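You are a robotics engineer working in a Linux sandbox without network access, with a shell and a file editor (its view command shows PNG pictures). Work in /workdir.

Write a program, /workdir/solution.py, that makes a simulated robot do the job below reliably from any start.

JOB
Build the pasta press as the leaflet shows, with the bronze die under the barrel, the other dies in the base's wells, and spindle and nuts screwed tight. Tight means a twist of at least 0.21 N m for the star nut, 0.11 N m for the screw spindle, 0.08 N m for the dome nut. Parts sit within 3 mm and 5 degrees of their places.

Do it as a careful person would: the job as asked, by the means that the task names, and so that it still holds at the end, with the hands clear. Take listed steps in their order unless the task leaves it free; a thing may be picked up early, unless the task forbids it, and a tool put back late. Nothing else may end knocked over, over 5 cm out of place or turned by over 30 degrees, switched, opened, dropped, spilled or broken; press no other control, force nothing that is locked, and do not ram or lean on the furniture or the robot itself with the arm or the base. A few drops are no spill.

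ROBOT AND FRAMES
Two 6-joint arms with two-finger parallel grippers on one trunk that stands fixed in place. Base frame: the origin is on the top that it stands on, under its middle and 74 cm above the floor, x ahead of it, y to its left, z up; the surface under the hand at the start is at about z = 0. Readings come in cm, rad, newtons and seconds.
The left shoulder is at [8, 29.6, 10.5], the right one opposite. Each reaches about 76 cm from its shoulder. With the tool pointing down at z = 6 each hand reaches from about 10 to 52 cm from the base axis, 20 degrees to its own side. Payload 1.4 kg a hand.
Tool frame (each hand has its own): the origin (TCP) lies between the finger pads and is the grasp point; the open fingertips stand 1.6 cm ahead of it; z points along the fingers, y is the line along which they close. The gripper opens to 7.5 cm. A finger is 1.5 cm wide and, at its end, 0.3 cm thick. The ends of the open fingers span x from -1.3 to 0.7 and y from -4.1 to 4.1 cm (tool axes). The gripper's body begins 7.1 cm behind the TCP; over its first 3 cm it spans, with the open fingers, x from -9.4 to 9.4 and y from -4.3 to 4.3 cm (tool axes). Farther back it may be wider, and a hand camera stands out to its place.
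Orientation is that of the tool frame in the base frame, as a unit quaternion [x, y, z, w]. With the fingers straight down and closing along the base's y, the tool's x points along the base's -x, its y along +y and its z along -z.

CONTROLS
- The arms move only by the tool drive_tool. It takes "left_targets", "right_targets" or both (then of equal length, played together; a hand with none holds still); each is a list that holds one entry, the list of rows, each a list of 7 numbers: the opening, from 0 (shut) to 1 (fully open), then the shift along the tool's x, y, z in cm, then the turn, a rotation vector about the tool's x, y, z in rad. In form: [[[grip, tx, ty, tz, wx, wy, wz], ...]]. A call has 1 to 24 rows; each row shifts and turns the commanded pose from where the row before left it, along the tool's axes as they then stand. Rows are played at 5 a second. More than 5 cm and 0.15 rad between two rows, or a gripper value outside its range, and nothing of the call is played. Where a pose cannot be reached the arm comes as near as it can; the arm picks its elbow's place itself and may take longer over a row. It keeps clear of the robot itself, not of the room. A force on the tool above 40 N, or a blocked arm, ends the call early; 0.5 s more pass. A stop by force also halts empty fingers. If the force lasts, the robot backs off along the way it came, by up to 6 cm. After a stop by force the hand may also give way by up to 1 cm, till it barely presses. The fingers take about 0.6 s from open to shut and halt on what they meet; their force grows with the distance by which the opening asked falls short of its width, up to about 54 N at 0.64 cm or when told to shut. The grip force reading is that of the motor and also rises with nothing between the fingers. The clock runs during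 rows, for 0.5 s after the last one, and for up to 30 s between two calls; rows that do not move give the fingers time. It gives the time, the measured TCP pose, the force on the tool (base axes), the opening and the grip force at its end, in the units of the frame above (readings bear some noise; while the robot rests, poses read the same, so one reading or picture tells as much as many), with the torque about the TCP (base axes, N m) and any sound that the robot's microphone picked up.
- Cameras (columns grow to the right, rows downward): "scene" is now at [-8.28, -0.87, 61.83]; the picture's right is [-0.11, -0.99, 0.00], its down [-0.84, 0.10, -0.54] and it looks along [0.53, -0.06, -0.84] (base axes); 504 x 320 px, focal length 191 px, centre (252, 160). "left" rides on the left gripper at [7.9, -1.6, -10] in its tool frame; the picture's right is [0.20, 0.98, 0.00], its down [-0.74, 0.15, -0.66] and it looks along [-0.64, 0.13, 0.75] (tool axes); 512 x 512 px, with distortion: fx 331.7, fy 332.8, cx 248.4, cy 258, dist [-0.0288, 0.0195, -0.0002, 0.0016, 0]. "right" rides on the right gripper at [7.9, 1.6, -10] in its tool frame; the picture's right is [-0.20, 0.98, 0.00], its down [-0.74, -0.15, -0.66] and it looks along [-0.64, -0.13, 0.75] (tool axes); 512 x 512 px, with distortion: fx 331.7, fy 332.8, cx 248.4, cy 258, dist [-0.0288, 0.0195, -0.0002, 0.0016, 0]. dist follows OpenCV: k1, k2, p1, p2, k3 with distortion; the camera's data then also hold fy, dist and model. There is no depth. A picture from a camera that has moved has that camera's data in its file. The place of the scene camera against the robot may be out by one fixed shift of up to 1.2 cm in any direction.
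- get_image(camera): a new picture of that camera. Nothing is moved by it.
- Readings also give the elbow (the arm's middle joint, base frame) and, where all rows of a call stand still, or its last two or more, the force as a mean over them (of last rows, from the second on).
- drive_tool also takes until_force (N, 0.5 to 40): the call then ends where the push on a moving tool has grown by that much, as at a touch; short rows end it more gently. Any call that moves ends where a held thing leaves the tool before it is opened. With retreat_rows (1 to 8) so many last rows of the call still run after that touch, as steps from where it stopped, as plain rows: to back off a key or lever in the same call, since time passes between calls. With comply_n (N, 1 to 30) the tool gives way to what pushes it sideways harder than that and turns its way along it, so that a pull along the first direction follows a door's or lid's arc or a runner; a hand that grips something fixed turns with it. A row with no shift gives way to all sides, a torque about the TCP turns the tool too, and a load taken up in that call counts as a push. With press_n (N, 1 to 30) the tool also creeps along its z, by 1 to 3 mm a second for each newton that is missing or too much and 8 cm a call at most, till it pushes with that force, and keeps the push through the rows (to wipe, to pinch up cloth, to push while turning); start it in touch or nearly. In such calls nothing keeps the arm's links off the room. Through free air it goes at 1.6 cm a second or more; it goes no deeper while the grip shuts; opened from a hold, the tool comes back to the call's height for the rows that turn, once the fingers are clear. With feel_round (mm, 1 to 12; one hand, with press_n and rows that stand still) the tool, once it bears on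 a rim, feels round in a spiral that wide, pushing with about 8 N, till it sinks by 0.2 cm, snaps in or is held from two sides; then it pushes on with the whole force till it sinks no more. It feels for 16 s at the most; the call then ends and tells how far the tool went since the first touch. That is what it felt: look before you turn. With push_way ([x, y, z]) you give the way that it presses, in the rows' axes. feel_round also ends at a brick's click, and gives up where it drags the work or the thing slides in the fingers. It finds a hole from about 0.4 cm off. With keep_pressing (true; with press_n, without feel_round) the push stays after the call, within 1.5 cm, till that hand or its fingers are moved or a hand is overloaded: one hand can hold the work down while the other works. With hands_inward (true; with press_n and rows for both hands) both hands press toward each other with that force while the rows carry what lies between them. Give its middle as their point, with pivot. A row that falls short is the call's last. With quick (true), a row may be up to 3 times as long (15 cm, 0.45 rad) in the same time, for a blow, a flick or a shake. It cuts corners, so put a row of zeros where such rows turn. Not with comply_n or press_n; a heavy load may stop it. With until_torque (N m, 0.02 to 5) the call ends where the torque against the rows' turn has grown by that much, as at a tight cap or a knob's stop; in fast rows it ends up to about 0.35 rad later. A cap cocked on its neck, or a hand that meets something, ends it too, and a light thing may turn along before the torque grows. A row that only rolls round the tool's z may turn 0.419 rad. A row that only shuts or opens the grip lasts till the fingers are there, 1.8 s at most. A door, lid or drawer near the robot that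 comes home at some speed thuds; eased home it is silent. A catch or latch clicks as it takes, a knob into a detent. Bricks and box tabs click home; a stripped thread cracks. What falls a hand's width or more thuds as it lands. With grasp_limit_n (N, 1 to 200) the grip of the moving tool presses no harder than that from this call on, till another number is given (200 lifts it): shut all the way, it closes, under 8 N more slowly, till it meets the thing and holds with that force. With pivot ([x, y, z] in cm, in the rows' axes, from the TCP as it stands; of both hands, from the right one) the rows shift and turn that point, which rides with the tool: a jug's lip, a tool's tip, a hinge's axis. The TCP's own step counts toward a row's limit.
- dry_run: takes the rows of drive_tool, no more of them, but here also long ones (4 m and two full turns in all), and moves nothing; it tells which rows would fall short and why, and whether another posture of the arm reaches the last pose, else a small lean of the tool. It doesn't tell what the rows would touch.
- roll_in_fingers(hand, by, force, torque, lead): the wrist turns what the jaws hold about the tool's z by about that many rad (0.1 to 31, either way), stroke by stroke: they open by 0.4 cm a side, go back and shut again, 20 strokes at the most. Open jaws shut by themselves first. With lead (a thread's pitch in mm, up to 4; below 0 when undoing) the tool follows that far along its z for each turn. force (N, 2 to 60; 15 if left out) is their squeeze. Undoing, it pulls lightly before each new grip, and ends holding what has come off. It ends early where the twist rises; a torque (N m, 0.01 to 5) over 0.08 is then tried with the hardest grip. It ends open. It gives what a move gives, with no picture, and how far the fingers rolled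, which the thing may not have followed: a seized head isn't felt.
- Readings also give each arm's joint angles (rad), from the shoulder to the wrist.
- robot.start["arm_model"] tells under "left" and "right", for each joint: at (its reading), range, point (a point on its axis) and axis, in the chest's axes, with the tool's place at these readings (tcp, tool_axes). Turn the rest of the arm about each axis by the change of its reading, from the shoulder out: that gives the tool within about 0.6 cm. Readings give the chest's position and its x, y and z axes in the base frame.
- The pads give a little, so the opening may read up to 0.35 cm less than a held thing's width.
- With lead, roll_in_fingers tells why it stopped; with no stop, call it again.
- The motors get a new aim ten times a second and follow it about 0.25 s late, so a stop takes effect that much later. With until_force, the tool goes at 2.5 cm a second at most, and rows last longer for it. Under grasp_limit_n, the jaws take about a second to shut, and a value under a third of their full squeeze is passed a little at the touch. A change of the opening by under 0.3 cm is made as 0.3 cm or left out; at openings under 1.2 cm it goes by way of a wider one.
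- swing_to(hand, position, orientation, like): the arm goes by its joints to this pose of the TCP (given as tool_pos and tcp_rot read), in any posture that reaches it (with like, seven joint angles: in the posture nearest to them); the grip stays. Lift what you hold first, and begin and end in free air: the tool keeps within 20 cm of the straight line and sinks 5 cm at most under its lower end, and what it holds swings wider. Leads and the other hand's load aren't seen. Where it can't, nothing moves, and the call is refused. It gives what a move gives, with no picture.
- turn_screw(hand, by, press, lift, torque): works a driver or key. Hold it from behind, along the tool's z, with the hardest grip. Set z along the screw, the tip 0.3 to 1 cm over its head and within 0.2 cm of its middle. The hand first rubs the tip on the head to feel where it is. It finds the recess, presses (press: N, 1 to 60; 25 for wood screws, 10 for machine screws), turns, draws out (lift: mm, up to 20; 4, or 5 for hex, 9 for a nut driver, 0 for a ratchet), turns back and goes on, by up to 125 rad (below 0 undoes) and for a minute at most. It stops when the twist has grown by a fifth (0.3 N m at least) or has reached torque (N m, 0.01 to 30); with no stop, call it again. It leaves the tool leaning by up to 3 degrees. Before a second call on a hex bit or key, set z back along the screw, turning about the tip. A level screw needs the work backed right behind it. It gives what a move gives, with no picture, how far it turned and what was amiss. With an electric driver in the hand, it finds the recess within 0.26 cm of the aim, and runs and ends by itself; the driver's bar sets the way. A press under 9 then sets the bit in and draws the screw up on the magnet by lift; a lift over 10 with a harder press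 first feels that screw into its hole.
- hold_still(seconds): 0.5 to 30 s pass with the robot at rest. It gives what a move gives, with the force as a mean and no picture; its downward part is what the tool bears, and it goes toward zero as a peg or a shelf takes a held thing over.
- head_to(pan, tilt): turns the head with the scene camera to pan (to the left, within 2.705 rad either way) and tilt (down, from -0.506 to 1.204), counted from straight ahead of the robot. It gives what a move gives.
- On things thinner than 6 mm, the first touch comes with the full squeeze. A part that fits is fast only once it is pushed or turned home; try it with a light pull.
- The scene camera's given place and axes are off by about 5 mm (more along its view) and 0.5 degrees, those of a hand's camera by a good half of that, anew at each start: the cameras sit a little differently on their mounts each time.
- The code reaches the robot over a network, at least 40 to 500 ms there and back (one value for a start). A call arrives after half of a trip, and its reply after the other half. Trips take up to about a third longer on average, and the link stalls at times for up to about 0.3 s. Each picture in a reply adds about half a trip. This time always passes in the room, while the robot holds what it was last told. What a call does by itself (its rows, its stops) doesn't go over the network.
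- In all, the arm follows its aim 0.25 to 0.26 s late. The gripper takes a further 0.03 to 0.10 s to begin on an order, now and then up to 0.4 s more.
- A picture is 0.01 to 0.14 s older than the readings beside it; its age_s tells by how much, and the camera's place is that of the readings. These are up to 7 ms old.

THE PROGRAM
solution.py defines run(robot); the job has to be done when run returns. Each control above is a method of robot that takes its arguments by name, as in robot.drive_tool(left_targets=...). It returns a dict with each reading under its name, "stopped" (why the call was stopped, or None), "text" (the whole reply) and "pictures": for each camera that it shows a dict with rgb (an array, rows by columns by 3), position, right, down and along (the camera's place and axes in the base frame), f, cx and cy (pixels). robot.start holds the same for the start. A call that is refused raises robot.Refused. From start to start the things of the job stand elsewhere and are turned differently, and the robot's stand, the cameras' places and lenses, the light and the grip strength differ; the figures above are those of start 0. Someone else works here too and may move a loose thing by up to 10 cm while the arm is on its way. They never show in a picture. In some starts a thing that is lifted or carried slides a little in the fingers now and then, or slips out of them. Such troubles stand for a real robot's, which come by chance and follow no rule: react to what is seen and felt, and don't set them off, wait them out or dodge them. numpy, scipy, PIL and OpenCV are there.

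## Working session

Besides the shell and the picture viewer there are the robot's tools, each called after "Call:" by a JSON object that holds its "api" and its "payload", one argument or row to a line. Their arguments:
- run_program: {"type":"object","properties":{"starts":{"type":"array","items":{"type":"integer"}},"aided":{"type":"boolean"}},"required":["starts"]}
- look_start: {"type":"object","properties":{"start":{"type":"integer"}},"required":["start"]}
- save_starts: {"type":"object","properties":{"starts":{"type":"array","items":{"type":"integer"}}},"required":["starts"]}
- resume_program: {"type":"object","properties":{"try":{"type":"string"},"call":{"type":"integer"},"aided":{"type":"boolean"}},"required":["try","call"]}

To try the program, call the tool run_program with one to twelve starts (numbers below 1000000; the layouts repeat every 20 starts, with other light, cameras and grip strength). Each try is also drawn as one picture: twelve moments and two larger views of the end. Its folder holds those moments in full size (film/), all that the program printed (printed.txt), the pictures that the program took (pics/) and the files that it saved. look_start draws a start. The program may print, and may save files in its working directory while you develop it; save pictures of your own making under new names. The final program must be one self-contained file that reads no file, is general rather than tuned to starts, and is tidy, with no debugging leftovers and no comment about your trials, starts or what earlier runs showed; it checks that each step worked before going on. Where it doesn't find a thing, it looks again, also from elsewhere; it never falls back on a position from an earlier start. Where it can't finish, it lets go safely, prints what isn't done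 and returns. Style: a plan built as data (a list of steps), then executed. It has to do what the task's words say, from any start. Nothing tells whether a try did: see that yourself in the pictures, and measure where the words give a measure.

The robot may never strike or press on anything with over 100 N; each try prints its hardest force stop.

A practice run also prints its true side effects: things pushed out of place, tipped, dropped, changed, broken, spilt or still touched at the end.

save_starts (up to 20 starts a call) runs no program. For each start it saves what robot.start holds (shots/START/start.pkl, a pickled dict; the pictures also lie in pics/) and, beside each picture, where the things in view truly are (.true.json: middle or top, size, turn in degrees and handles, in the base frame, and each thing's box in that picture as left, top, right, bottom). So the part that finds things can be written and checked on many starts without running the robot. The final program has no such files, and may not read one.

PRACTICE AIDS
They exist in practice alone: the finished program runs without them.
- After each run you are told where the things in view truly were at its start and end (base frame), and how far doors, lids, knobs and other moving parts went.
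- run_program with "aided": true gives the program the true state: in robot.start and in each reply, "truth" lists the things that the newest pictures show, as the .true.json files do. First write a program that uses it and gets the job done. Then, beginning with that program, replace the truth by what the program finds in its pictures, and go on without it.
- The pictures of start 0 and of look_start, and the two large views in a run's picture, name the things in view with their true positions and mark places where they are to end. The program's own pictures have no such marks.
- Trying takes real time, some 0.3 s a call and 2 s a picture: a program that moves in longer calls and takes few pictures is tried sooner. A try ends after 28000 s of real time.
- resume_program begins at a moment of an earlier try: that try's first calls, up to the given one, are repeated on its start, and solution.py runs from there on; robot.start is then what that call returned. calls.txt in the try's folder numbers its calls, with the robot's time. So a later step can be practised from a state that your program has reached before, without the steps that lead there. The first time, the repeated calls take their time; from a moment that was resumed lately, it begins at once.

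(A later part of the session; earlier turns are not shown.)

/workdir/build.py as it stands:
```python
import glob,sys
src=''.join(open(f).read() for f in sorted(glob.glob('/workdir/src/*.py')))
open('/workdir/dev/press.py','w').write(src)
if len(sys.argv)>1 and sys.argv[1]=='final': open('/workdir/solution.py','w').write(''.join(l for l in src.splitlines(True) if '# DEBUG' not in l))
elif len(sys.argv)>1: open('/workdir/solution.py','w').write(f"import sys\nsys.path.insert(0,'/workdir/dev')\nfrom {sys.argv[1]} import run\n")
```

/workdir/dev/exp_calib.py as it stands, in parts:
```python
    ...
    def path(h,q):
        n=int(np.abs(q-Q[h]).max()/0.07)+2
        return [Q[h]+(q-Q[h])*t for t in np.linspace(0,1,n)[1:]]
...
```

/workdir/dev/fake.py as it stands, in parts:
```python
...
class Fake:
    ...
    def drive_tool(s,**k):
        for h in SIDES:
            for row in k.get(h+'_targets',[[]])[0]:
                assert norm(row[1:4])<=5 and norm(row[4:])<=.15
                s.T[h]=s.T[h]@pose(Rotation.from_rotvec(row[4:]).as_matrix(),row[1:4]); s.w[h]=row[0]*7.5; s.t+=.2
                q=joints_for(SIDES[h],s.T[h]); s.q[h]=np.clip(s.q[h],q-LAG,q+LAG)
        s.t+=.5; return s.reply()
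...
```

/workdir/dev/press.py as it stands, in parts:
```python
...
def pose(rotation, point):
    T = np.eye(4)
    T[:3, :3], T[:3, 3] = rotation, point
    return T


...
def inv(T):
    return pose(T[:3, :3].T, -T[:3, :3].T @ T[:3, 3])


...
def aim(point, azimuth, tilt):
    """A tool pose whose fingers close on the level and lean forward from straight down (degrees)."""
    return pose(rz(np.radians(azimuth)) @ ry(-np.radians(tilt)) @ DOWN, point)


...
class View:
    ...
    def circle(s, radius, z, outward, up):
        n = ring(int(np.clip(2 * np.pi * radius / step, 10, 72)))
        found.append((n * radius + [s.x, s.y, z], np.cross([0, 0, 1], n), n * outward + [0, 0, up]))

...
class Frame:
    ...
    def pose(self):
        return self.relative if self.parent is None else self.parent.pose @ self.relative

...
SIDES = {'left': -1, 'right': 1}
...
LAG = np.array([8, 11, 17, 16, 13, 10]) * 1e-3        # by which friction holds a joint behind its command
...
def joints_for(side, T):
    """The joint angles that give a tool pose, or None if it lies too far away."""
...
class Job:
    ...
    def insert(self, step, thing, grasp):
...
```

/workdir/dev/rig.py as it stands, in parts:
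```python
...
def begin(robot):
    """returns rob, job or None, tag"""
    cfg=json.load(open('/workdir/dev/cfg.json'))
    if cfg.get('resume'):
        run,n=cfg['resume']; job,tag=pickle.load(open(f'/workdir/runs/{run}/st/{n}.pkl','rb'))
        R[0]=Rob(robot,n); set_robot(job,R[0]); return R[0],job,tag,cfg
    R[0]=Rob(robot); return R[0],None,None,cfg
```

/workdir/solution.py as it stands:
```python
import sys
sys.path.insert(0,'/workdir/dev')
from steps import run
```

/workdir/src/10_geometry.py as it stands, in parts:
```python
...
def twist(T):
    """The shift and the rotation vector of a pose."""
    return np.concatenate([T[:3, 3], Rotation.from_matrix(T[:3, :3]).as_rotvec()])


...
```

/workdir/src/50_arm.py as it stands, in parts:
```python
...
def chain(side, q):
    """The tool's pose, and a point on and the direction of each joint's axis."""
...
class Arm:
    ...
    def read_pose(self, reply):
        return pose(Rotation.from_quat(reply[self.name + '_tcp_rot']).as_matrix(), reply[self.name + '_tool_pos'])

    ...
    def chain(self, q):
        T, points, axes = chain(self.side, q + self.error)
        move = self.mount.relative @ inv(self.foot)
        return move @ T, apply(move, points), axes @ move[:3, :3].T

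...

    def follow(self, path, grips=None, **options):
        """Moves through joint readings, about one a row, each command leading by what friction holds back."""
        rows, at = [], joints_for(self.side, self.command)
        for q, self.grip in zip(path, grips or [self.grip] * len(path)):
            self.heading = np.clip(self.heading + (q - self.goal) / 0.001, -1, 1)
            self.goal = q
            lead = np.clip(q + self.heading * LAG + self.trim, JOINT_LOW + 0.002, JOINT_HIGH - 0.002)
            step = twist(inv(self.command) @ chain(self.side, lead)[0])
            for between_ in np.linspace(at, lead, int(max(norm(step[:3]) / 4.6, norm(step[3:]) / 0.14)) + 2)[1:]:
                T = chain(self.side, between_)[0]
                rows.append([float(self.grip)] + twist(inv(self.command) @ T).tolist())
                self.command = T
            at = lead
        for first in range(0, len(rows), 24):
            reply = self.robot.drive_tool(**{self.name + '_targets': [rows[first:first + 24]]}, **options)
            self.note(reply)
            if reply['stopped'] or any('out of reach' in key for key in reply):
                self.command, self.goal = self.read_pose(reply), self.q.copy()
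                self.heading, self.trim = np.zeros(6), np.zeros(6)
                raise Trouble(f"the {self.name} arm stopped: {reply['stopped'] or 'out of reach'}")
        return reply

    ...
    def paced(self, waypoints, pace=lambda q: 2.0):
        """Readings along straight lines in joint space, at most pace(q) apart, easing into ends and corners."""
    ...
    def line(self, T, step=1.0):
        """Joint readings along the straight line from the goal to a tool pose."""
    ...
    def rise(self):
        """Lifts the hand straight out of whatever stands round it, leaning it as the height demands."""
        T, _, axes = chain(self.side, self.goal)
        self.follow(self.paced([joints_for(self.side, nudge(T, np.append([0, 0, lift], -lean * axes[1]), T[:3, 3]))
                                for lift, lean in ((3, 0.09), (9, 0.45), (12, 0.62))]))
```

```bash
cd /workdir && cat runs/013_start101/log.txt | tail -40; ls runs/013_start101; cat > tmp/calls.py <<'E'
import sys,pickle; sys.path.insert(0,'/workdir/dev')
from press import *
np.set_printoptions(precision=1,suppress=True,linewidth=200)
def load(run):
    f=open(f'/workdir/runs/{run}/calls.pkl','rb'); out=[]
    while True:
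        try: out.append(pickle.load(f))
        except EOFError: return out
def rd(r,h): return pose(Rotation.from_quat(r[h+'_tcp_rot']).as_matrix(),r[h+'_tool_pos'])
def walk(run):
    C=load(run); cmd={h:rd(C[0][2],h) for h in SIDES}
    for name,k,r,n in C[1:]:
        if name!='drive_tool': yield name,None,k,r,n,None,None; continue
        for h in SIDES:
            if h+'_targets' in k:
                qs=[]
                for row in k[h+'_targets'][0]:
                    cmd[h]=cmd[h]@pose(Rotation.from_rotvec(row[4:]).as_matrix(),row[1:4]); qs.append(joints_for(SIDES[h],cmd[h]))
                yield name,h,k,r,n,np.array(qs),joints_for(SIDES[h],rd(r,h))
if __name__=='__main__':
    a,b=int(sys.argv[2]),int(sys.argv[3]); last={}
    for name,h,k,r,n,qs,q in walk(sys.argv[1]):
        if h is None: continue
        if a<=n<=b:
            print(n,h[0],len(qs),'t',r['t'],'cmd-q',1e3*(qs[-1]-q),'dq',1e3*(q-last.get(h,q)),'lastdcmd',1e3*(qs[-1]-qs[max(-len(qs),-5)]),'F',np.array(r[h+'_force']),'pos',np.array(r[h+'_tool_pos']).round(2).tolist(),r[h+'_grip_width'])
        last[h]=q
E
python tmp/calls.py 013_start101 16 70
```

```text
   6   21.4    look left rack 0.71 d15.3; steel die 0.89 d15.3; washer 0.80 d15.9
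   8   25.5    look left rack 0.77 d13.4; base 0.89 d22.9; steel die 0.70 d15.6; spindle 0.87 d13.9; washer 0.90 d14.0; washer 0.88 d14.0; star nut 0.84 d19.2; long pillar 0.96 d14.1; short pillar 0.91 d14.0; long pillar 0.81 d13.8; short pillar 0.60 d13.7
  10   32.0    look left rack 0.88 d0.4; base 0.82 d2.3; crosshead 0.93 d5.7; bronze die 0.97 d4.4; spindle 0.75 d0.7; short pillar 0.85 d0.7
  13   41.5    look right wheel 0.79 d7.1; barrel 0.93 d6.5; white die 0.73 d7.0; piston 0.80 d6.8; dome nut 0.91 d8.9
  15   46.2    look right rack 0.90 d5.8; base 0.78 d5.8; die plate 0.97 d7.8; bronze die 0.96 d5.8; spindle 0.80 d5.9; short pillar 0.92 d5.8
  16   51.8 SAVED 0
  16   51.8 STEP 0 white die
  16   51.8 direct left 1.60 20.00
  19   60.7    look left barrel 0.92 d1.9; bronze die 0.95 d2.8; white die 0.86 d2.1
  22   64.1    look left barrel 0.93 d0.5; bronze die 0.90 d0.5; white die 0.84 d0.4
  25   71.1 gripped 4.62 off [1.1 -0.9 1.8 mm 0.1 0.1 -0.2 deg]
  31   90.6    look left base 0.66 d1.3; white die 0.85 d0.8
  32   90.6    look right base 0.80 d1.7; crosshead 0.84 d1.3; white die 0.78 d1.6
  36   99.1    look left base 0.65 d0.6; white die 0.86 d0.2
  37   99.1    look right base 0.78 d0.4; crosshead 0.86 d0.3; white die 0.79 d0.5
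  37   99.1 miss [1.7 1.0 -1.2 mm 0.1 0.3 0.3 deg] sd [0.4 0.4 0.2 mm 0.3 0.3 0.9 deg]
  40  105.0    look left base 0.68 d0.4; white die 0.85 d0.1
  41  105.0    look right base 0.79 d0.2; crosshead 0.86 d0.0; white die 0.83 d0.2
  41  105.0 miss [1.1 -1.1 0.0 mm -0.4 -0.2 -0.1 deg] sd [0.4 0.3 0.2 mm 0.2 0.2 0.9 deg]
  43  108.4    look left base 0.65 d0.2; white die 0.85 d0.2
  44  108.4    look right base 0.79 d0.1; crosshead 0.86 d0.1; white die 0.77 d0.2
  44  108.4 miss [1.3 -1.1 -0.4 mm 0.1 0.2 0.0 deg] sd [0.3 0.3 0.2 mm 0.2 0.2 0.9 deg]
  48  116.8    look left base 0.66 d0.2; white die 0.85 d0.1
  49  116.8    look right base 0.77 d0.1; crosshead 0.86 d0.1; white die 0.83 d0.2
  49  116.8 miss [2.5 -0.0 0.4 mm -0.0 0.3 0.2 deg] sd [0.3 0.3 0.2 mm 0.2 0.2 0.9 deg]
  50  119.6 bite [-0.0 0.5 4.4 mm 0.1 -0.2 0.0 deg]
  51  119.6    look left base 0.66 d0.1; white die 0.89 d1.0
  52  119.6    look right base 0.79 d0.1; crosshead 0.86 d0.1; white die 0.77 d1.2
  52  119.6 seen [1.2 -0.8 4.7 mm -0.0 -0.1 0.0 deg]
  52  119.6 Traceback (most recent call last):
  File "/workdir/dev/steps.py", line 23, in run
    log('STEP',k,PLAN[k].part); job.do(PLAN[k]); save(job,k+1)
                                ~~~~~~^^^^^^^^^
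  File "/workdir/dev/press.py", line 1496, in do
    self.insert(step, *self.fetch(step))
    ~~~~~~~~~~~^^^^^^^^^^^^^^^^^^^^^^^^^
  File "/workdir/dev/press.py", line 1481, in insert
    raise Trouble(f'the {thing.name} did not go in')
press.Trouble: the white die did not go in

calls.pkl
calls.txt
film
film.png
log.txt
ov
pics
printed.txt
solution.py
st
16 r 21 t 51.8 cmd-q [-21.5 -12.3 -13.8  17.8   1.  -23.5] dq [-1389.9  -469.3  -289.3   677.3   305.8 -1548.4] lastdcmd [-149.4  -50.1  -30.    73.5   32.  -166.6] F [ 0.6  0.9 -3.7] pos [22.13, -41.94, 26.09] 7.5
17 l 24 t 58.0 cmd-q [  6.6  24.  -37.9  26.5   9.4  12.1] dq [1495.7  759.2 -495.2 -388.5   35.2  -23.8] lastdcmd [  75.1  217.3 -130.3   95.    14.2   34.1] F [-3.   4.8 -6.2] pos [37.26, -2.06, 25.55] 6.4
18 l 10 t 60.7 cmd-q [  6.   32.  -40.4  25.    8.5  11.3] dq [ 213.3  607.6 -366.6  179.9   41.2   40.7] lastdcmd [ 49.5 143.2 -85.9  41.5   9.4   9.3] F [-5.1 10.  -4. ] pos [33.48, -12.76, 8.12] 6.4
20 l 3 t 62.4 cmd-q [ 9.  26.1  3.  -7.5 -5.2  9.4] dq [  2.8  14.7  18.  -33.8  -5.3   2.8] lastdcmd [  2.9   4.7  13.1 -16.9  -9.6   0.5] F [ 0.3 -0.2  3.1] pos [33.48, -13.21, 7.03] 6.4
21 l 5 t 64.1 cmd-q [ 7.5 15.6 -3.1 -4.4 -8.9  8.4] dq [   2.1   -0.3  130.5 -124.6   -6.4    1.5] lastdcmd [  0.4  13.9  89.7 -89.5  -3.8   0.4] F [ 3.  -2.4  2. ] pos [33.25, -13.26, 3.73] 6.4
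23 l 9 t 67.0 cmd-q [  6.1  22.9  11.9 -12.6   8.1  12.1] dq [  0.6   2.9  20.3 -31.3   5.7  -3.1] lastdcmd [  2.2   4.2  13.1 -14.1   3.5   2.7] F [0.3 0.8 2.1] pos [33.43, -13.4, 3.13] 6.4
24 l 9 t 69.5 cmd-q [ 4.6 27.8 -6.1 -3.3  7.6 14.8] dq [-0.5  7.  12.8 -6.  -4.4 -0.6] lastdcmd [  2.2   4.2  13.1 -14.1   3.5   2.7] F [-2.1  3.1  1. ] pos [33.26, -13.22, 2.43] 6.4
25 l 2 t 71.1 cmd-q [  3.3  27.7 -14.9   3.7   4.9  10.7] dq [-0.2  5.  -9.2  2.3  2.1  6.8] lastdcmd [0. 0. 0. 0. 0. 0.] F [-2.8  4.7  1.4] pos [33.35, -13.33, 2.45] 4.62
26 l 8 t 73.4 cmd-q [ -0.4  23.9 -21.9  15.3   2.9   3.6] dq [  -4.4    9.4 -235.4  223.4   -2.3   -2.2] lastdcmd [  -3.5   25.6 -102.4   92.7   -1.8   -4. ] F [-6.5  9.9 -4. ] pos [33.56, -13.29, 7.97] 4.62
27 l 24 t 79.3 cmd-q [  2.8  -6.5  11.7 -27.8 -19.6   8.7] dq [  131.6 -1508.8  1502.7  -469.   -232.6   419.7] lastdcmd [  13.3 -160.6  158.4  -50.   -25.5   45.1] F [ 3.3 -1.3  2.4] pos [11.32, 4.91, 16.45] 4.62
28 l 13 t 82.6 cmd-q [-10.8  16.1   7.9 -19.7   6.7 -13.3] dq [-442.2  501.5  -75.3   74.9  182.8 -579.5] lastdcmd [-46.2  64.3  54.  -61.3  20.  -61.5] F [-0.6 -1.2  1.7] pos [25.75, 13.18, 5.47] 4.62
29 r 24 t 88.7 cmd-q [  7.8  13.5  19.6 -37.1  18.5   9. ] dq [ 1750.1   286.1   725.8 -1312.2   331.4   473.5] lastdcmd [ 292.8   48.1  120.4 -221.6   57.9   80.7] F [ 0.9 -1.   2.8] pos [25.58, -0.25, 9.68] 7.5
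30 r 6 t 90.6 cmd-q [  4.7  11.4  17.5 -29.1  10.5   9.6] dq [ 254.9   43.4  105.7 -198.5   57.8   68.8] lastdcmd [ 142.6   23.4   58.7 -108.    28.2   39.3] F [ 2.  -0.4  3.4] pos [18.16, 3.75, 7.66] 7.5
33 l 9 t 94.1 cmd-q [  5.   15.6   9.6 -16.1  14.6  12.4] dq [-10.1 -28.8  59.6 -69.9 -12.2 -18.6] lastdcmd [  2.3   6.7  12.9 -16.4   3.5   2.8] F [0.3 1.2 2.4] pos [25.83, 13.29, 4.78] 4.62
34 l 9 t 96.6 cmd-q [  4.8  12.4  10.3 -13.9   9.9  14.2] dq [-2.8  7.8 -8.1 -2.4  6.3  0.6] lastdcmd [  2.3   6.7  12.9 -16.4   3.5   2.8] F [0.6 1.2 2.1] pos [26.15, 13.26, 4.84] 4.62
35 l 9 t 99.1 cmd-q [  6.1  13.1   7.1 -14.3  12.   14.4] dq [-1.5 -4.   3.9  2.6 -6.8  1.5] lastdcmd [  2.3   6.7  12.9 -16.4   3.5   2.8] F [0.7 0.3 2.8] pos [25.97, 13.3, 4.81] 4.62
38 l 9 t 102.5 cmd-q [  6.4   8.3  11.8 -14.7   7.9   7.9] dq [ 7.7  4.4 -8.6  0.3  8.2  9. ] lastdcmd [  2.3   6.7  12.9 -16.4   3.5   2.8] F [0.6 2.1 2.1] pos [26.08, 13.08, 4.95] 4.62
39 l 9 t 105.0 cmd-q [ 5.  16.2  5.5 -8.4  7.3  8.6] dq [  1.7 -12.7  11.1  -6.8  -3.6  -7.2] lastdcmd [  2.3   6.7  12.9 -16.4   3.5   2.8] F [1.  1.1 2.4] pos [25.95, 13.09, 4.97] 4.62
42 l 9 t 108.4 cmd-q [  5.2  10.5  10.6 -12.1   6.7  10.2] dq [  0.8  13.9 -12.   10.7   2.    0.7] lastdcmd [  2.3   6.7  13.  -16.4   3.5   2.8] F [0.7 1.3 2.3] pos [25.99, 13.07, 4.93] 4.62
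45 l 9 t 111.8 cmd-q [  1.2  14.7  10.5 -13.2   3.7   7.1] dq [ 5.7 -9.1  4.7 -1.9  3.4  5.4] lastdcmd [  2.3   6.7  13.  -16.4   3.5   2.8] F [1.4 1.7 2.6] pos [25.87, 13.02, 5.02] 4.62
46 l 9 t 114.3 cmd-q [ -2.   11.1   9.6 -10.7   6.1   4. ] dq [-0.9  7.8  0.8 -3.6 -5.4 -0.1] lastdcmd [  2.3   6.7  13.  -16.4   3.5   2.8] F [0.3 0.4 1.6] pos [25.84, 12.96, 4.83] 4.62
47 l 9 t 116.8 cmd-q [  7.8   6.8  17.7 -18.2  10.7   9. ] dq [-12.9   0.6  -9.1   9.9  -2.2  -8. ] lastdcmd [  2.3   6.7  13.  -16.4   3.5   2.8] F [1.1 1.2 2. ] pos [26.1, 13.18, 5.03] 4.62
50 l 6 t 119.6 cmd-q [  6.6  16.3  28.4 -37.1   7.4   8.5] dq [ 12.1   2.8  30.3 -37.1   8.4   6.1] lastdcmd [  0.7  10.2  19.5 -29.2   0.3   0.4] F [0.6 1.6 9.1] pos [25.89, 13.09, 4.27] 4.62
```

```bash
cd /workdir && cat > dev/exp_fine.py <<'E'
from rig import *
def run(robot):
    rob,_,_,cfg=begin(robot); job=Job(rob); w=job.world
    for a in w.arms: a.rise()
    q0={}
    for a in w.arms:
        q0[a]=joints_for(a.side,aim((30,-32*a.side,24),10*a.side,50)); a.follow(a.paced([q0[a]],lambda q:4))
    out=[]
    def go(tag,offs,**k):
        kw={}
        for a in w.arms:
            rows=[]
            for o in offs:
                T=chain(a.side,q0[a]+o)[0]; rows.append([1.0]+twist(inv(a.command)@T).tolist()); a.command=T
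            kw[a.name+'_targets']=[rows]
        r=rob.drive_tool(**kw,**k)
        out.append((tag,offs[-1],[joints_for(a.side,a.read_pose(r))-q0[a] for a in w.arms],r['t']))
    one=np.ones(6)
    go('pre',[-0.04*one]*3); go('pre',[-0.02*one,-0.01*one,0*one])
    for k in range(40): go('up',[k*0.001*one])
    for k in range(6): go('hold',[0.039*one]*(1 if k<3 else 10))
    for k in range(36): go('down',[(0.039-k*0.002)*one])
    rng=np.random.default_rng(0)
    for tag,amps in (('d1',[2,-1.6,1.3,-1.1,0.9,-0.7,0.5,-0.3,0]),('d2',[2,2,-1.6,-1.6,1.3,1.3,-1.05,-1.05,0.8,0.8,-0.55,-0.55,0.3,0.3,0]),('c1',[-2.5,-2.5,-2.5,-1.5,-.7,0,.4,.7,.9,1,1])):
        for k in range(10):
            t=rng.uniform(-0.006,0.006,6)
            go(tag,[t+a*LAG for a in amps])
    pickle.dump(out,open('fine.pkl','wb'))
E
python build.py exp_fine; echo '{"until":13}' > dev/cfg.json
```

```text
(no output)
```

Call:
{"api": "run_program", "payload": {
  "starts": [101]
}}

```text
start 101: the program crashed; ended at 98 s after 89 calls; force stops 0; side effects: none; picture: runs/014_start101/film.png
truly, at the start (base frame, cm): press base middle [31.0, 10.1, 10.8], turned -87.0 degrees; short pillar middle [42.7, 36.8, 3.6], turned -77.0 degrees; long pillar middle [41.5, 42.2, 5.6], turned -77.0 degrees; brass washer middle [35.5, 40.8, 1.8], turned -77.0 degrees; short pillar middle [45.2, 26.1, 3.6], turned -77.0 degrees; long pillar middle [43.9, 31.4, 5.6], turned -77.0 degrees; brass washer middle [36.7, 35.4, 1.8], turned -77.0 degrees; die plate middle [17.4, -11.3, 0.7], turned -121.0 degrees; crosshead bar middle [13.4, 16.6, 1.1], turned -91.0 degrees; bronze die middle [34.0, -4.5, 0.7], turned -110.0 degrees; white die middle [34.0, -12.7, 0.7], turned -85.0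 degrees; brass barrel middle [36.3, -20.2, 3.1], turned -91.0 degrees; nylon piston middle [27.4, -25.3, 2.5], turned -108.0 degrees; hand wheel middle [33.0, -35.9, 1.2], turned -86.0 degrees; star nut middle [18.8, 32.4, 1.0], turned -78.0 degrees; screw spindle middle [38.2, 27.4, 6.8], turned -77.0 degrees
truly, at the end (base frame, cm): press base middle [31.0, 10.1, 10.8], turned -87.0 degrees; short pillar middle [42.7, 36.8, 3.6], turned -77.0 degrees; long pillar middle [41.5, 42.2, 5.6], turned -77.0 degrees; brass washer middle [35.5, 40.8, 1.8], turned -77.0 degrees; short pillar middle [45.2, 26.1, 3.6], turned -77.0 degrees; long pillar middle [43.9, 31.4, 5.6], turned -77.0 degrees; brass washer middle [36.7, 35.4, 1.8], turned -77.0 degrees; die plate middle [17.4, -11.3, 0.7], turned -121.0 degrees; crosshead bar middle [13.4, 16.6, 1.1], turned -91.0 degrees; bronze die middle [34.0, -4.5, 0.7], turned -110.0 degrees; white die middle [34.0, -12.7, 0.7], turned -85.0 degrees; steel die middle [31.0, 51.2, 0.7], turned -66.0 degrees; brass barrel middle [36.3, -20.2, 3.1], turned -91.0 degrees; nylon piston middle [27.4, -25.3, 2.5], turned -108.0 degrees; hand wheel middle [33.0, -35.9, 1.2], turned -86.0 degrees; star nut middle [18.8, 32.4, 1.0], turned -78.0 degrees
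Traceback (most recent call last):
  File "/workdir/dev/exp_fine.py", line 27, in run
    go(tag,[t+a*LAG for a in amps])
    ~~^^^^^^^^^^^^^^^^^^^^^^^^^^^^^
  File "/workdir/dev/exp_fine.py", line 16, in go
    r=rob.drive_tool(**kw,**k)
  File "/workdir/dev/rig.py", line 13, in call
    r=f(**k); s.n+=1; s.t=r.get('t',s.t)
Refused: row 1 steps farther than a row can; nothing moved
```

View /workdir/tmp/m0.png

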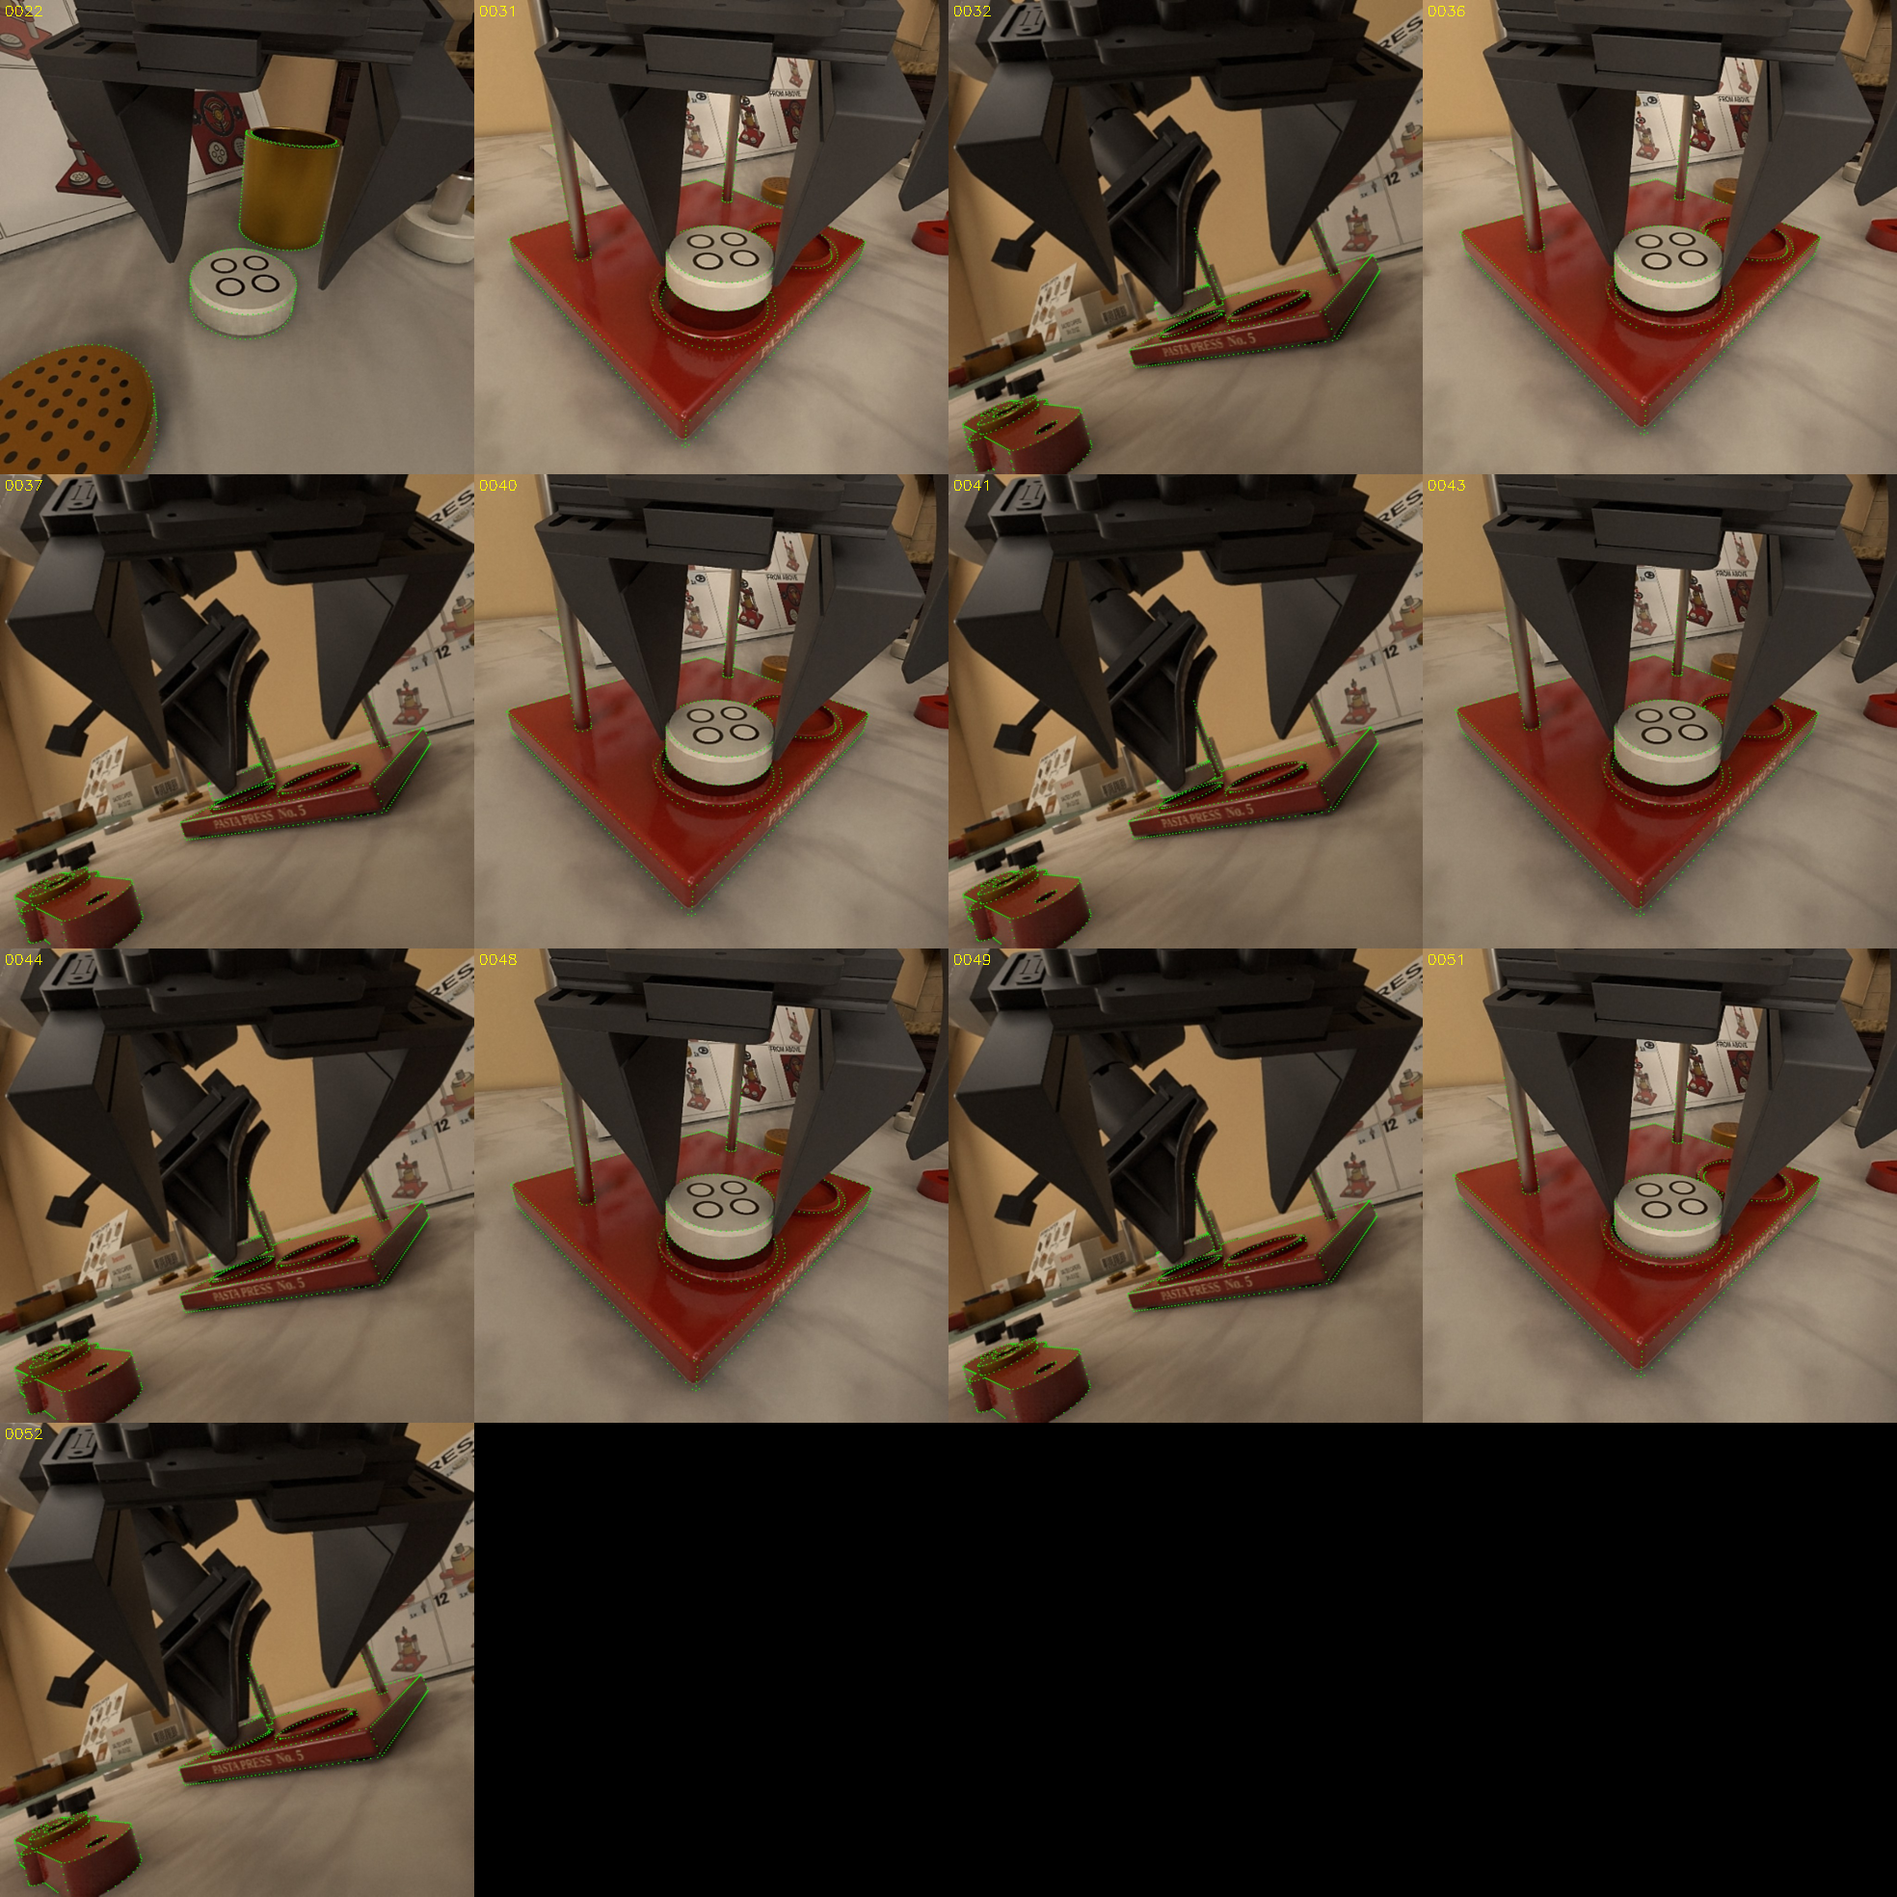

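```bash
cd /workdir && python tmp/a.py 2>&1 | tail -3; python -c "import matplotlib; print(matplotlib.__version__)"
```

```text
    import matplotlib; matplotlib.use('Agg'); import matplotlib.pyplot as plt
    ^^^^^^^^^^^^^^^^^
ModuleNotFoundError: No module named 'matplotlib'Traceback (most recent call last):
  File "<string>", line 1, in <module>
    import matplotlib; print(matplotlib.__version__)
    ^^^^^^^^^^^^^^^^^
ModuleNotFoundError: No module named 'matplotlib'
```

```bash
cd /workdir && cat > tmp/plot.py <<'E'
import cv2, numpy as np
COL={'k':(0,0,0),'b':(255,0,0),'r':(0,0,255),'g':(0,160,0),'m':(200,0,200)}
def panel(series,w=520,h=380,title=''):
    im=np.full((h,w,3),255,np.uint8)
    xs=np.concatenate([s[0] for s in series]); ys=np.concatenate([s[1] for s in series]); x0,x1,y0,y1=xs.min(),xs.max(),ys.min(),ys.max()+1e-9
    def P(x,y): return int(40+(x-x0)/(x1-x0+1e-9)*(w-50)),int(h-20-(y-y0)/(y1-y0)*(h-40))
    for y in np.linspace(y0,y1,6): cv2.line(im,P(x0,y),P(x1,y),(220,220,220)); cv2.putText(im,f'{y:.3g}',(0,P(x0,y)[1]),0,.35,(0,0,0))
    for x in np.linspace(x0,x1,6): cv2.putText(im,f'{x:.3g}',(P(x,y0)[0]-10,h-4),0,.35,(0,0,0))
    for x,y,c in series:
        p=[P(a,b) for a,b in zip(x,y)]
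        if '-' in c: cv2.polylines(im,[np.array(p)],False,COL[c[0]],1,cv2.LINE_AA)
        if '.' in c: [cv2.circle(im,q,2,COL[c[0]],-1) for q in p]
    cv2.putText(im,title,(60,14),0,.5,(0,0,0)); return im
def save(panels,cols,f='/workdir/tmp/m0.png'):
    while len(panels)%cols: panels.append(panels[0]*0+255)
    cv2.imwrite(f,np.vstack([np.hstack(panels[i:i+cols]) for i in range(0,len(panels),cols)]))
E
cat > tmp/a.py <<'E'
from calls import *
from plot import *
D={'left':[],'right':[]}
for name,h,k,r,n,qs,q in walk('014_start101'):
    if h and n>=6: D[h].append((qs[-1],q))
P=[]
for j in range(6):
    S=[]
    for h,c in zip(D,'br'):
        A=np.array(D[h]); q0=A[0,0]; x=np.arange(len(A))
        S+=[(x,1e3*(A[:,0,j]-q0[j]),'k-'),(x,1e3*(A[:,1,j]-q0[j]),c+'.-')]
    P.append(panel(S,440,320,f'q{j+1}'))
save(P,3)
E
python tmp/a.py
```

```text
(no output)
```

View /workdir/tmp/m0.png

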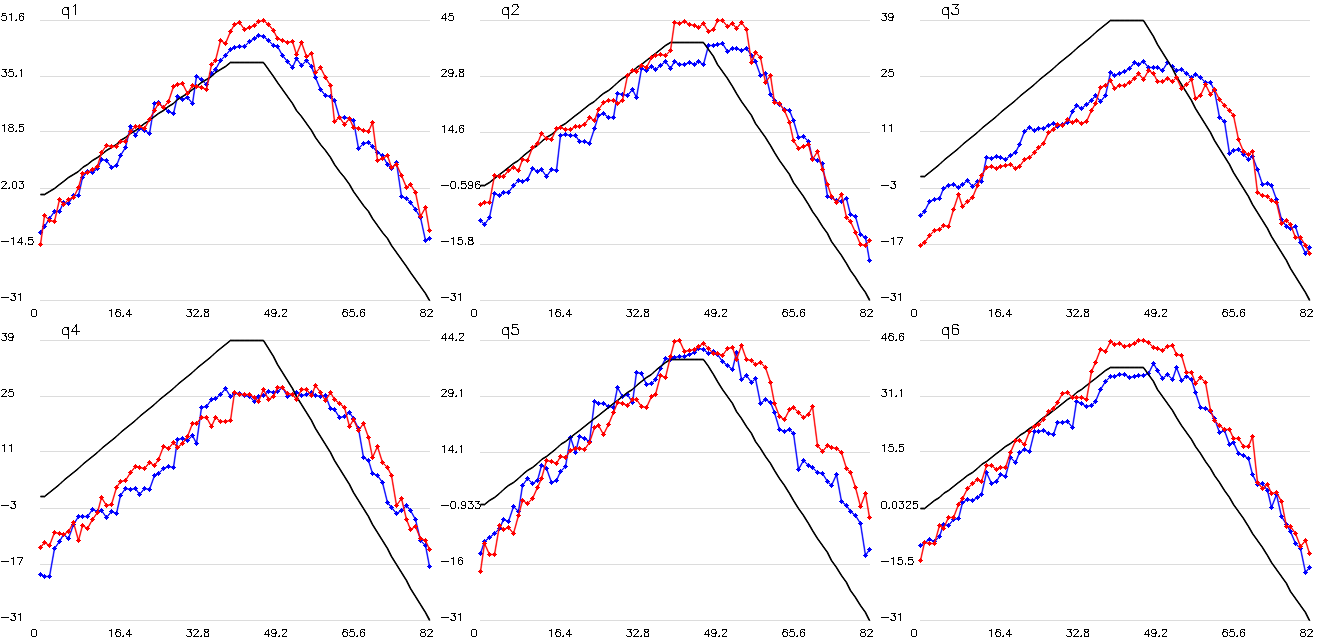

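```bash
cd /workdir && cat > tmp/a.py <<'E'
from calls import *
from plot import *
C=load('014_start101')
np.set_printoptions(precision=5,suppress=True,linewidth=200)
for c in C[7:9]+C[60:62]: print(np.array(c[1]['left_targets'][0]))
np.set_printoptions(precision=2,suppress=True,linewidth=200)
for i in list(range(5,90,4)):
    r=C[i][2]; print(i,r['left_tool_pos'],r['left_tcp_rot'],r['left_joint angles'],r['left_force'])
print([k for k in C[10][2]])
E
python tmp/a.py
```

```text
[[1. 0. 0. 0. 0. 0. 0.]]
[[ 1.       0.06482 -0.01742  0.041    0.00061  0.00301 -0.00131]]
[[ 1.      -0.12711  0.03225 -0.081   -0.00097 -0.00612  0.00237]]
[[ 1.      -0.12728  0.03244 -0.08113 -0.00099 -0.00612  0.00239]]
5 [29.95, 32.37, 25.85] [0.089, 0.885, -0.022, 0.457] [-0.279, -0.66, 0.0, 1.96, 0.937, 1.227, -0.312] [0.7, -3.0, -3.4]
9 [30.26, 32.1, 24.48] [0.084, 0.898, -0.034, 0.431] [-0.26, -0.623, 0.0, 1.97, 0.948, 1.239, -0.295] [-1.0, 1.4, -0.2]
13 [30.15, 32.05, 24.18] [0.081, 0.901, -0.035, 0.425] [-0.257, -0.621, 0.0, 1.974, 0.955, 1.243, -0.291] [-1.1, 1.4, -0.4]
17 [30.15, 31.96, 24.03] [0.08, 0.903, -0.036, 0.421] [-0.248, -0.618, 0.0, 1.976, 0.956, 1.253, -0.284] [-1.6, 1.0, 0.9]
21 [30.1, 31.9, 23.78] [0.078, 0.904, -0.038, 0.418] [-0.246, -0.616, 0.0, 1.981, 0.958, 1.253, -0.279] [-1.0, 1.1, 2.3]
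25 [30.11, 31.77, 23.44] [0.077, 0.908, -0.039, 0.41] [-0.237, -0.607, 0.0, 1.981, 0.963, 1.262, -0.274] [-1.6, 1.7, 0.4]
29 [30.02, 31.78, 23.23] [0.075, 0.909, -0.04, 0.408] [-0.236, -0.607, 0.0, 1.986, 0.963, 1.264, -0.272] [0.0, 2.0, 1.6]
33 [29.99, 31.75, 22.95] [0.073, 0.912, -0.04, 0.401] [-0.232, -0.602, 0.0, 1.988, 0.97, 1.272, -0.265] [0.3, 0.3, 2.1]
37 [29.93, 31.67, 22.7] [0.072, 0.915, -0.042, 0.395] [-0.229, -0.597, 0.0, 1.99, 0.976, 1.274, -0.264] [-1.2, 1.9, 1.6]
41 [29.8, 31.58, 22.27] [0.07, 0.919, -0.045, 0.386] [-0.222, -0.59, 0.0, 1.995, 0.983, 1.278, -0.258] [1.0, 2.1, 1.8]
45 [29.72, 31.44, 22.06] [0.069, 0.921, -0.046, 0.381] [-0.213, -0.588, 0.0, 1.998, 0.986, 1.285, -0.251] [-1.2, 2.2, 2.3]
49 [29.68, 31.37, 21.88] [0.069, 0.921, -0.047, 0.379] [-0.213, -0.588, 0.0, 2.002, 0.986, 1.285, -0.25] [-0.3, 1.5, 1.3]
53 [29.66, 31.33, 21.79] [0.07, 0.922, -0.047, 0.378] [-0.211, -0.588, 0.0, 2.004, 0.988, 1.285, -0.25] [-0.9, 0.5, 1.5]
57 [29.7, 31.42, 21.73] [0.068, 0.923, -0.048, 0.376] [-0.213, -0.583, 0.0, 2.004, 0.988, 1.285, -0.25] [0.2, 0.6, -0.7]
61 [29.72, 31.42, 21.8] [0.068, 0.922, -0.049, 0.378] [-0.216, -0.583, 0.0, 2.002, 0.988, 1.279, -0.251] [1.4, -1.4, -2.1]
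65 [29.67, 31.5, 22.04] [0.07, 0.92, -0.048, 0.383] [-0.222, -0.592, 0.0, 2.0, 0.986, 1.276, -0.257] [1.0, -1.2, -1.6]
69 [29.78, 31.64, 22.66] [0.072, 0.915, -0.045, 0.394] [-0.234, -0.599, 0.0, 1.991, 0.983, 1.265, -0.265] [0.6, -2.5, -3.9]
73 [29.8, 31.71, 23.21] [0.074, 0.911, -0.044, 0.404] [-0.241, -0.607, 0.0, 1.983, 0.977, 1.257, -0.272] [1.5, -2.0, -1.2]
77 [29.99, 31.81, 23.69] [0.079, 0.906, -0.039, 0.414] [-0.243, -0.616, 0.0, 1.979, 0.965, 1.255, -0.278] [0.6, -2.7, -3.3]
81 [30.08, 31.9, 24.35] [0.081, 0.9, -0.034, 0.426] [-0.246, -0.625, 0.0, 1.969, 0.958, 1.253, -0.284] [0.8, -2.7, -2.3]
85 [30.09, 32.12, 24.75] [0.084, 0.897, -0.031, 0.433] [-0.26, -0.63, 0.0, 1.963, 0.956, 1.243, -0.298] [0.9, -2.8, -3.6]Traceback (most recent call last):
  File "/workdir/tmp/a.py", line 8, in <module>
    r=C[i][2]; print(i,r['left_tool_pos'],r['left_tcp_rot'],r['left_joint angles'],r['left_force'])
      ~^^^
IndexError: list index out of range
```

```bash
cd /workdir && sed -i 's/cmd\[h\]=cmd\[h\]@pose(Rotation.from_rotvec(row\[4:\]).as_matrix(),row\[1:4\])/cmd[h]=cmd[h]@pose(Rotation.from_rotvec(np.round(row[4:],RD[1])).as_matrix(),np.round(row[1:4],RD[0]))/; s/^def load/RD=[9,9]\ndef load/' tmp/calls.py && cat > tmp/a.py <<'E'
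from calls import *
import calls
from plot import *
for rd_ in ([9,9],[2,3],[3,3],[2,4],[3,4],[9,3],[1,3]):
    calls.RD[:]=rd_
    D={'left':[],'right':[]}
    for name,h,k,r,n,qs,q in walk('014_start101'):
        if h and n>=6: D[h].append((qs[-1],q))
    for h in D:
        A=np.array(D[h]); e=1e3*(A[:,0]-A[:,1]); print(rd_,h,'up sd',e[8:41].std(0),'up',e[8:41].mean(0),'down',e[68:83].mean(0),'sd',e[68:83].std(0))
calls.RD[:]=[2,3]
D={'left':[],'right':[]}
for name,h,k,r,n,qs,q in walk('014_start101'):
    if h and n>=6: D[h].append((qs[-1],q))
P=[]
for j in range(6):
    S=[]
    for h,c in zip(D,'br'):
        A=np.array(D[h]); q0=A[0,0]; x=np.arange(len(A))
        S+=[(x,1e3*(A[:,0,j]-q0[j]),'k-'),(x,1e3*(A[:,1,j]-q0[j]),c+'.-')]
    P.append(panel(S,440,320,f'q{j+1}'))
save(P,3)
E
python tmp/a.py
```

```text
[9, 9] left up sd [3.  2.5 2.6 2.9 3.5 2. ] up [ 1.1  6.  13.2 15.7  2.   5.6] down [-20.6 -14.6 -10.4 -14.8 -19.2 -16.4] sd [2.5 2.3 1.6 2.5 2.7 2.1]
[9, 9] right up sd [3.2 1.9 2.3 2.1 2.4 3.5] up [-1.1  1.9 15.7 14.9  4.5  0.8] down [-23.6 -14.1  -9.6 -18.  -29.4 -19.3] sd [2.5 2.  2.2 2.2 2.7 2.8]
[2, 3] left up sd [3.5 2.8 2.2 3.8 5.3 3.2] up [-1.7  8.7 10.2 16.5 -8.5  5.2] down [-13.3  -9.3 -15.7 -15.9 -21.7 -12.4] sd [2.7 2.6 1.5 2.7 5.1 2.1]
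[2, 3] right up sd [3.2 2.5 1.8 1.6 4.9 3.6] up [  3.9   4.4  12.2  14.9   3.5 -10.4] down [ -6.8  -9.2 -15.4 -19.8 -22.4 -26.1] sd [3.1 2.3 2.1 2.1 4.6 2.9]
[3, 3] left up sd [3.4 3.1 3.1 3.8 5.4 4. ] up [ -7.9   6.2  14.5  16.1 -12.7   0.5] down [-29.7 -13.9  -9.7 -13.5 -34.3 -23.6] sd [2.5 2.4 1.6 2.3 5.  1.9]
[3, 3] right up sd [3.5 2.5 2.6 1.6 4.7 5.1] up [ -2.6   1.7  16.1  15.1  -0.8 -15.3] down [-23.6 -13.9  -9.8 -16.8 -35.3 -37.5] sd [2.9 2.1 2.3 2.5 4.6 2.7]
[2, 4] left up sd [2.3 2.3 1.7 2.8 3.  2. ] up [ 6.3  8.9  8.7 16.2  5.1  9.7] down [ -5.1  -9.3 -16.9 -16.7  -7.6  -5.9] sd [2.4 2.3 1.5 2.9 2.8 1.9]
[2, 4] right up sd [2.3 2.1 1.8 2.3 2.4 2.2] up [ 5.   3.7 12.8 13.7  8.5  5.9] down [ -7.2  -9.9 -14.4 -21.7 -16.8  -7.8] sd [2.5 2.1 2.  1.9 2.7 2.6]
[3, 4] left up sd [2.9 2.4 2.5 2.8 3.5 2. ] up [ 0.2  6.3 13.  15.8  0.9  4.9] down [-21.5 -14.  -10.8 -14.4 -20.2 -17. ] sd [2.5 2.2 1.6 2.5 2.7 2.1]
[3, 4] right up sd [3.1 1.8 2.2 2.3 2.4 3.5] up [-1.4  1.  16.8 13.9  4.1  1. ] down [-23.9 -14.7  -8.7 -18.8 -29.6 -19.1] sd [2.5 2.  2.2 2.2 2.7 2.8]
[9, 3] left up sd [3.5 3.1 3.1 3.8 5.4 4. ] up [ -7.7   6.1  14.6  16.1 -12.6   0.6] down [-29.6 -14.   -9.6 -13.5 -34.2 -23.5] sd [2.5 2.4 1.6 2.3 5.  1.9]
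[9, 3] right up sd [3.6 2.5 2.6 1.6 4.7 5.1] up [ -2.4   1.7  16.1  15.1  -0.7 -15.2] down [-23.4 -13.9  -9.7 -16.9 -35.2 -37.4] sd [2.9 2.1 2.3 2.5 4.6 2.7]
[1, 3] left up sd [26.  14.   5.4 15.5 17.3 23.6] up [-85.6 -27.5  31.2  53.8 -64.8 -60.8] down [-145.5 -107.9   24.2   78.8 -121.9 -105.9] sd [2.7 5.7 2.5 3.8 7.1 1.9]
[1, 3] right up sd [26.4 12.7  4.7 16.3 16.1 25.1] up [-79.8 -20.6  15.3  58.1 -52.7 -75.9] down [-137.7  -96.     7.7   78.5 -121.8 -118. ] sd [3.  5.5 2.7 5.8 6.5 2.7]
```

```bash
cd /workdir && python - <<'E'
import re
s=open('src/50_arm.py').read()
s=s.replace("""                T = chain(self.side, between_)[0]
                rows.append([float(self.grip)] + twist(inv(self.command) @ T).tolist())
                self.command = T
""","""                rows.append(self.row(chain(self.side, between_)[0]))
""")
s=s.replace("""    def follow(self, path""","""    def row(self, T):
        \"\"\"The row that takes the command to a pose, rounded as the robot plays it.\"\"\"
        step = twist(inv(self.command) @ T)
        step = np.append(step[:3].round(2), step[3:].round(4))
        self.command = self.command @ pose(Rotation.from_rotvec(step[3:]).as_matrix(), step[:3])
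        return [float(self.grip)] + step.tolist()

    def follow(self, path""")
open('src/50_arm.py','w').write(s)
E
sed -i 's/^RD=\[9,9\]/RD=[2,4]/' tmp/calls.py
cat > dev/exp_fine.py <<'E'
from rig import *
def run(robot):
    rob,_,_,cfg=begin(robot); job=Job(rob); w=job.world
    for a in w.arms: a.rise()
    q0={}
    for a in w.arms:
        q0[a]=joints_for(a.side,aim((30,-32*a.side,24),10*a.side,50) if a.side<0 else aim((36,-28,20),-10,50)); a.follow(a.paced([q0[a]],lambda q:4))
    out=[]
    def go(tag,t,offs,**k):
        kw={a.name+'_targets':[[a.row(chain(a.side,q0[a]+t+o)[0]) for o in offs]] for a in w.arms}
        r=rob.drive_tool(**kw,**k)
        out.append((tag,t,[joints_for(a.side,a.read_pose(r))-q0[a]-t for a in w.arms],[a.read_pose(r)[:3,3]-chain(a.side,q0[a]+t)[0][:3,3] for a in w.arms],r['t']))
    rng=np.random.default_rng(0); L=np.array([6,8,13,16,10,8])*1e-3; sg=np.array([1,1,1,-1,1,1])
    for tag,amps in (('d1',[1.2,-1.2,2,-2,1.7,-1.45,1.2,-1.0,0.8,-0.6,0.3,0]),('d2',[1,2,2,0,-1.6,-1.6,1.3,1.3,-1.05,-1.05,0.8,0.8,-0.55,-0.55,0.3,0.3,0]),
                     ('c1',[-1,-2.5,-2.5,-2.5,-1.5,-.7,0,.4,.7,.9,1,1]),('c2',[-1,-2.5,-2.5,-2.5,-.75,1,1]),('c3',[-1,-2.,-2.,-2.,1,1,0,0]),('c4',[-1,-2.5,-2.5,-2.5,-1.5,-.5,0.2,.8,0,.9,0.1,1,0.2,1,0])):
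        for k in range(14):
            t=rng.uniform(-0.006,0.006,6)
            go(tag,t,[a*L*sg for a in amps])
    pickle.dump(out,open('fine.pkl','wb'))
E
python build.py exp_fine
```

```text
(no output)
```

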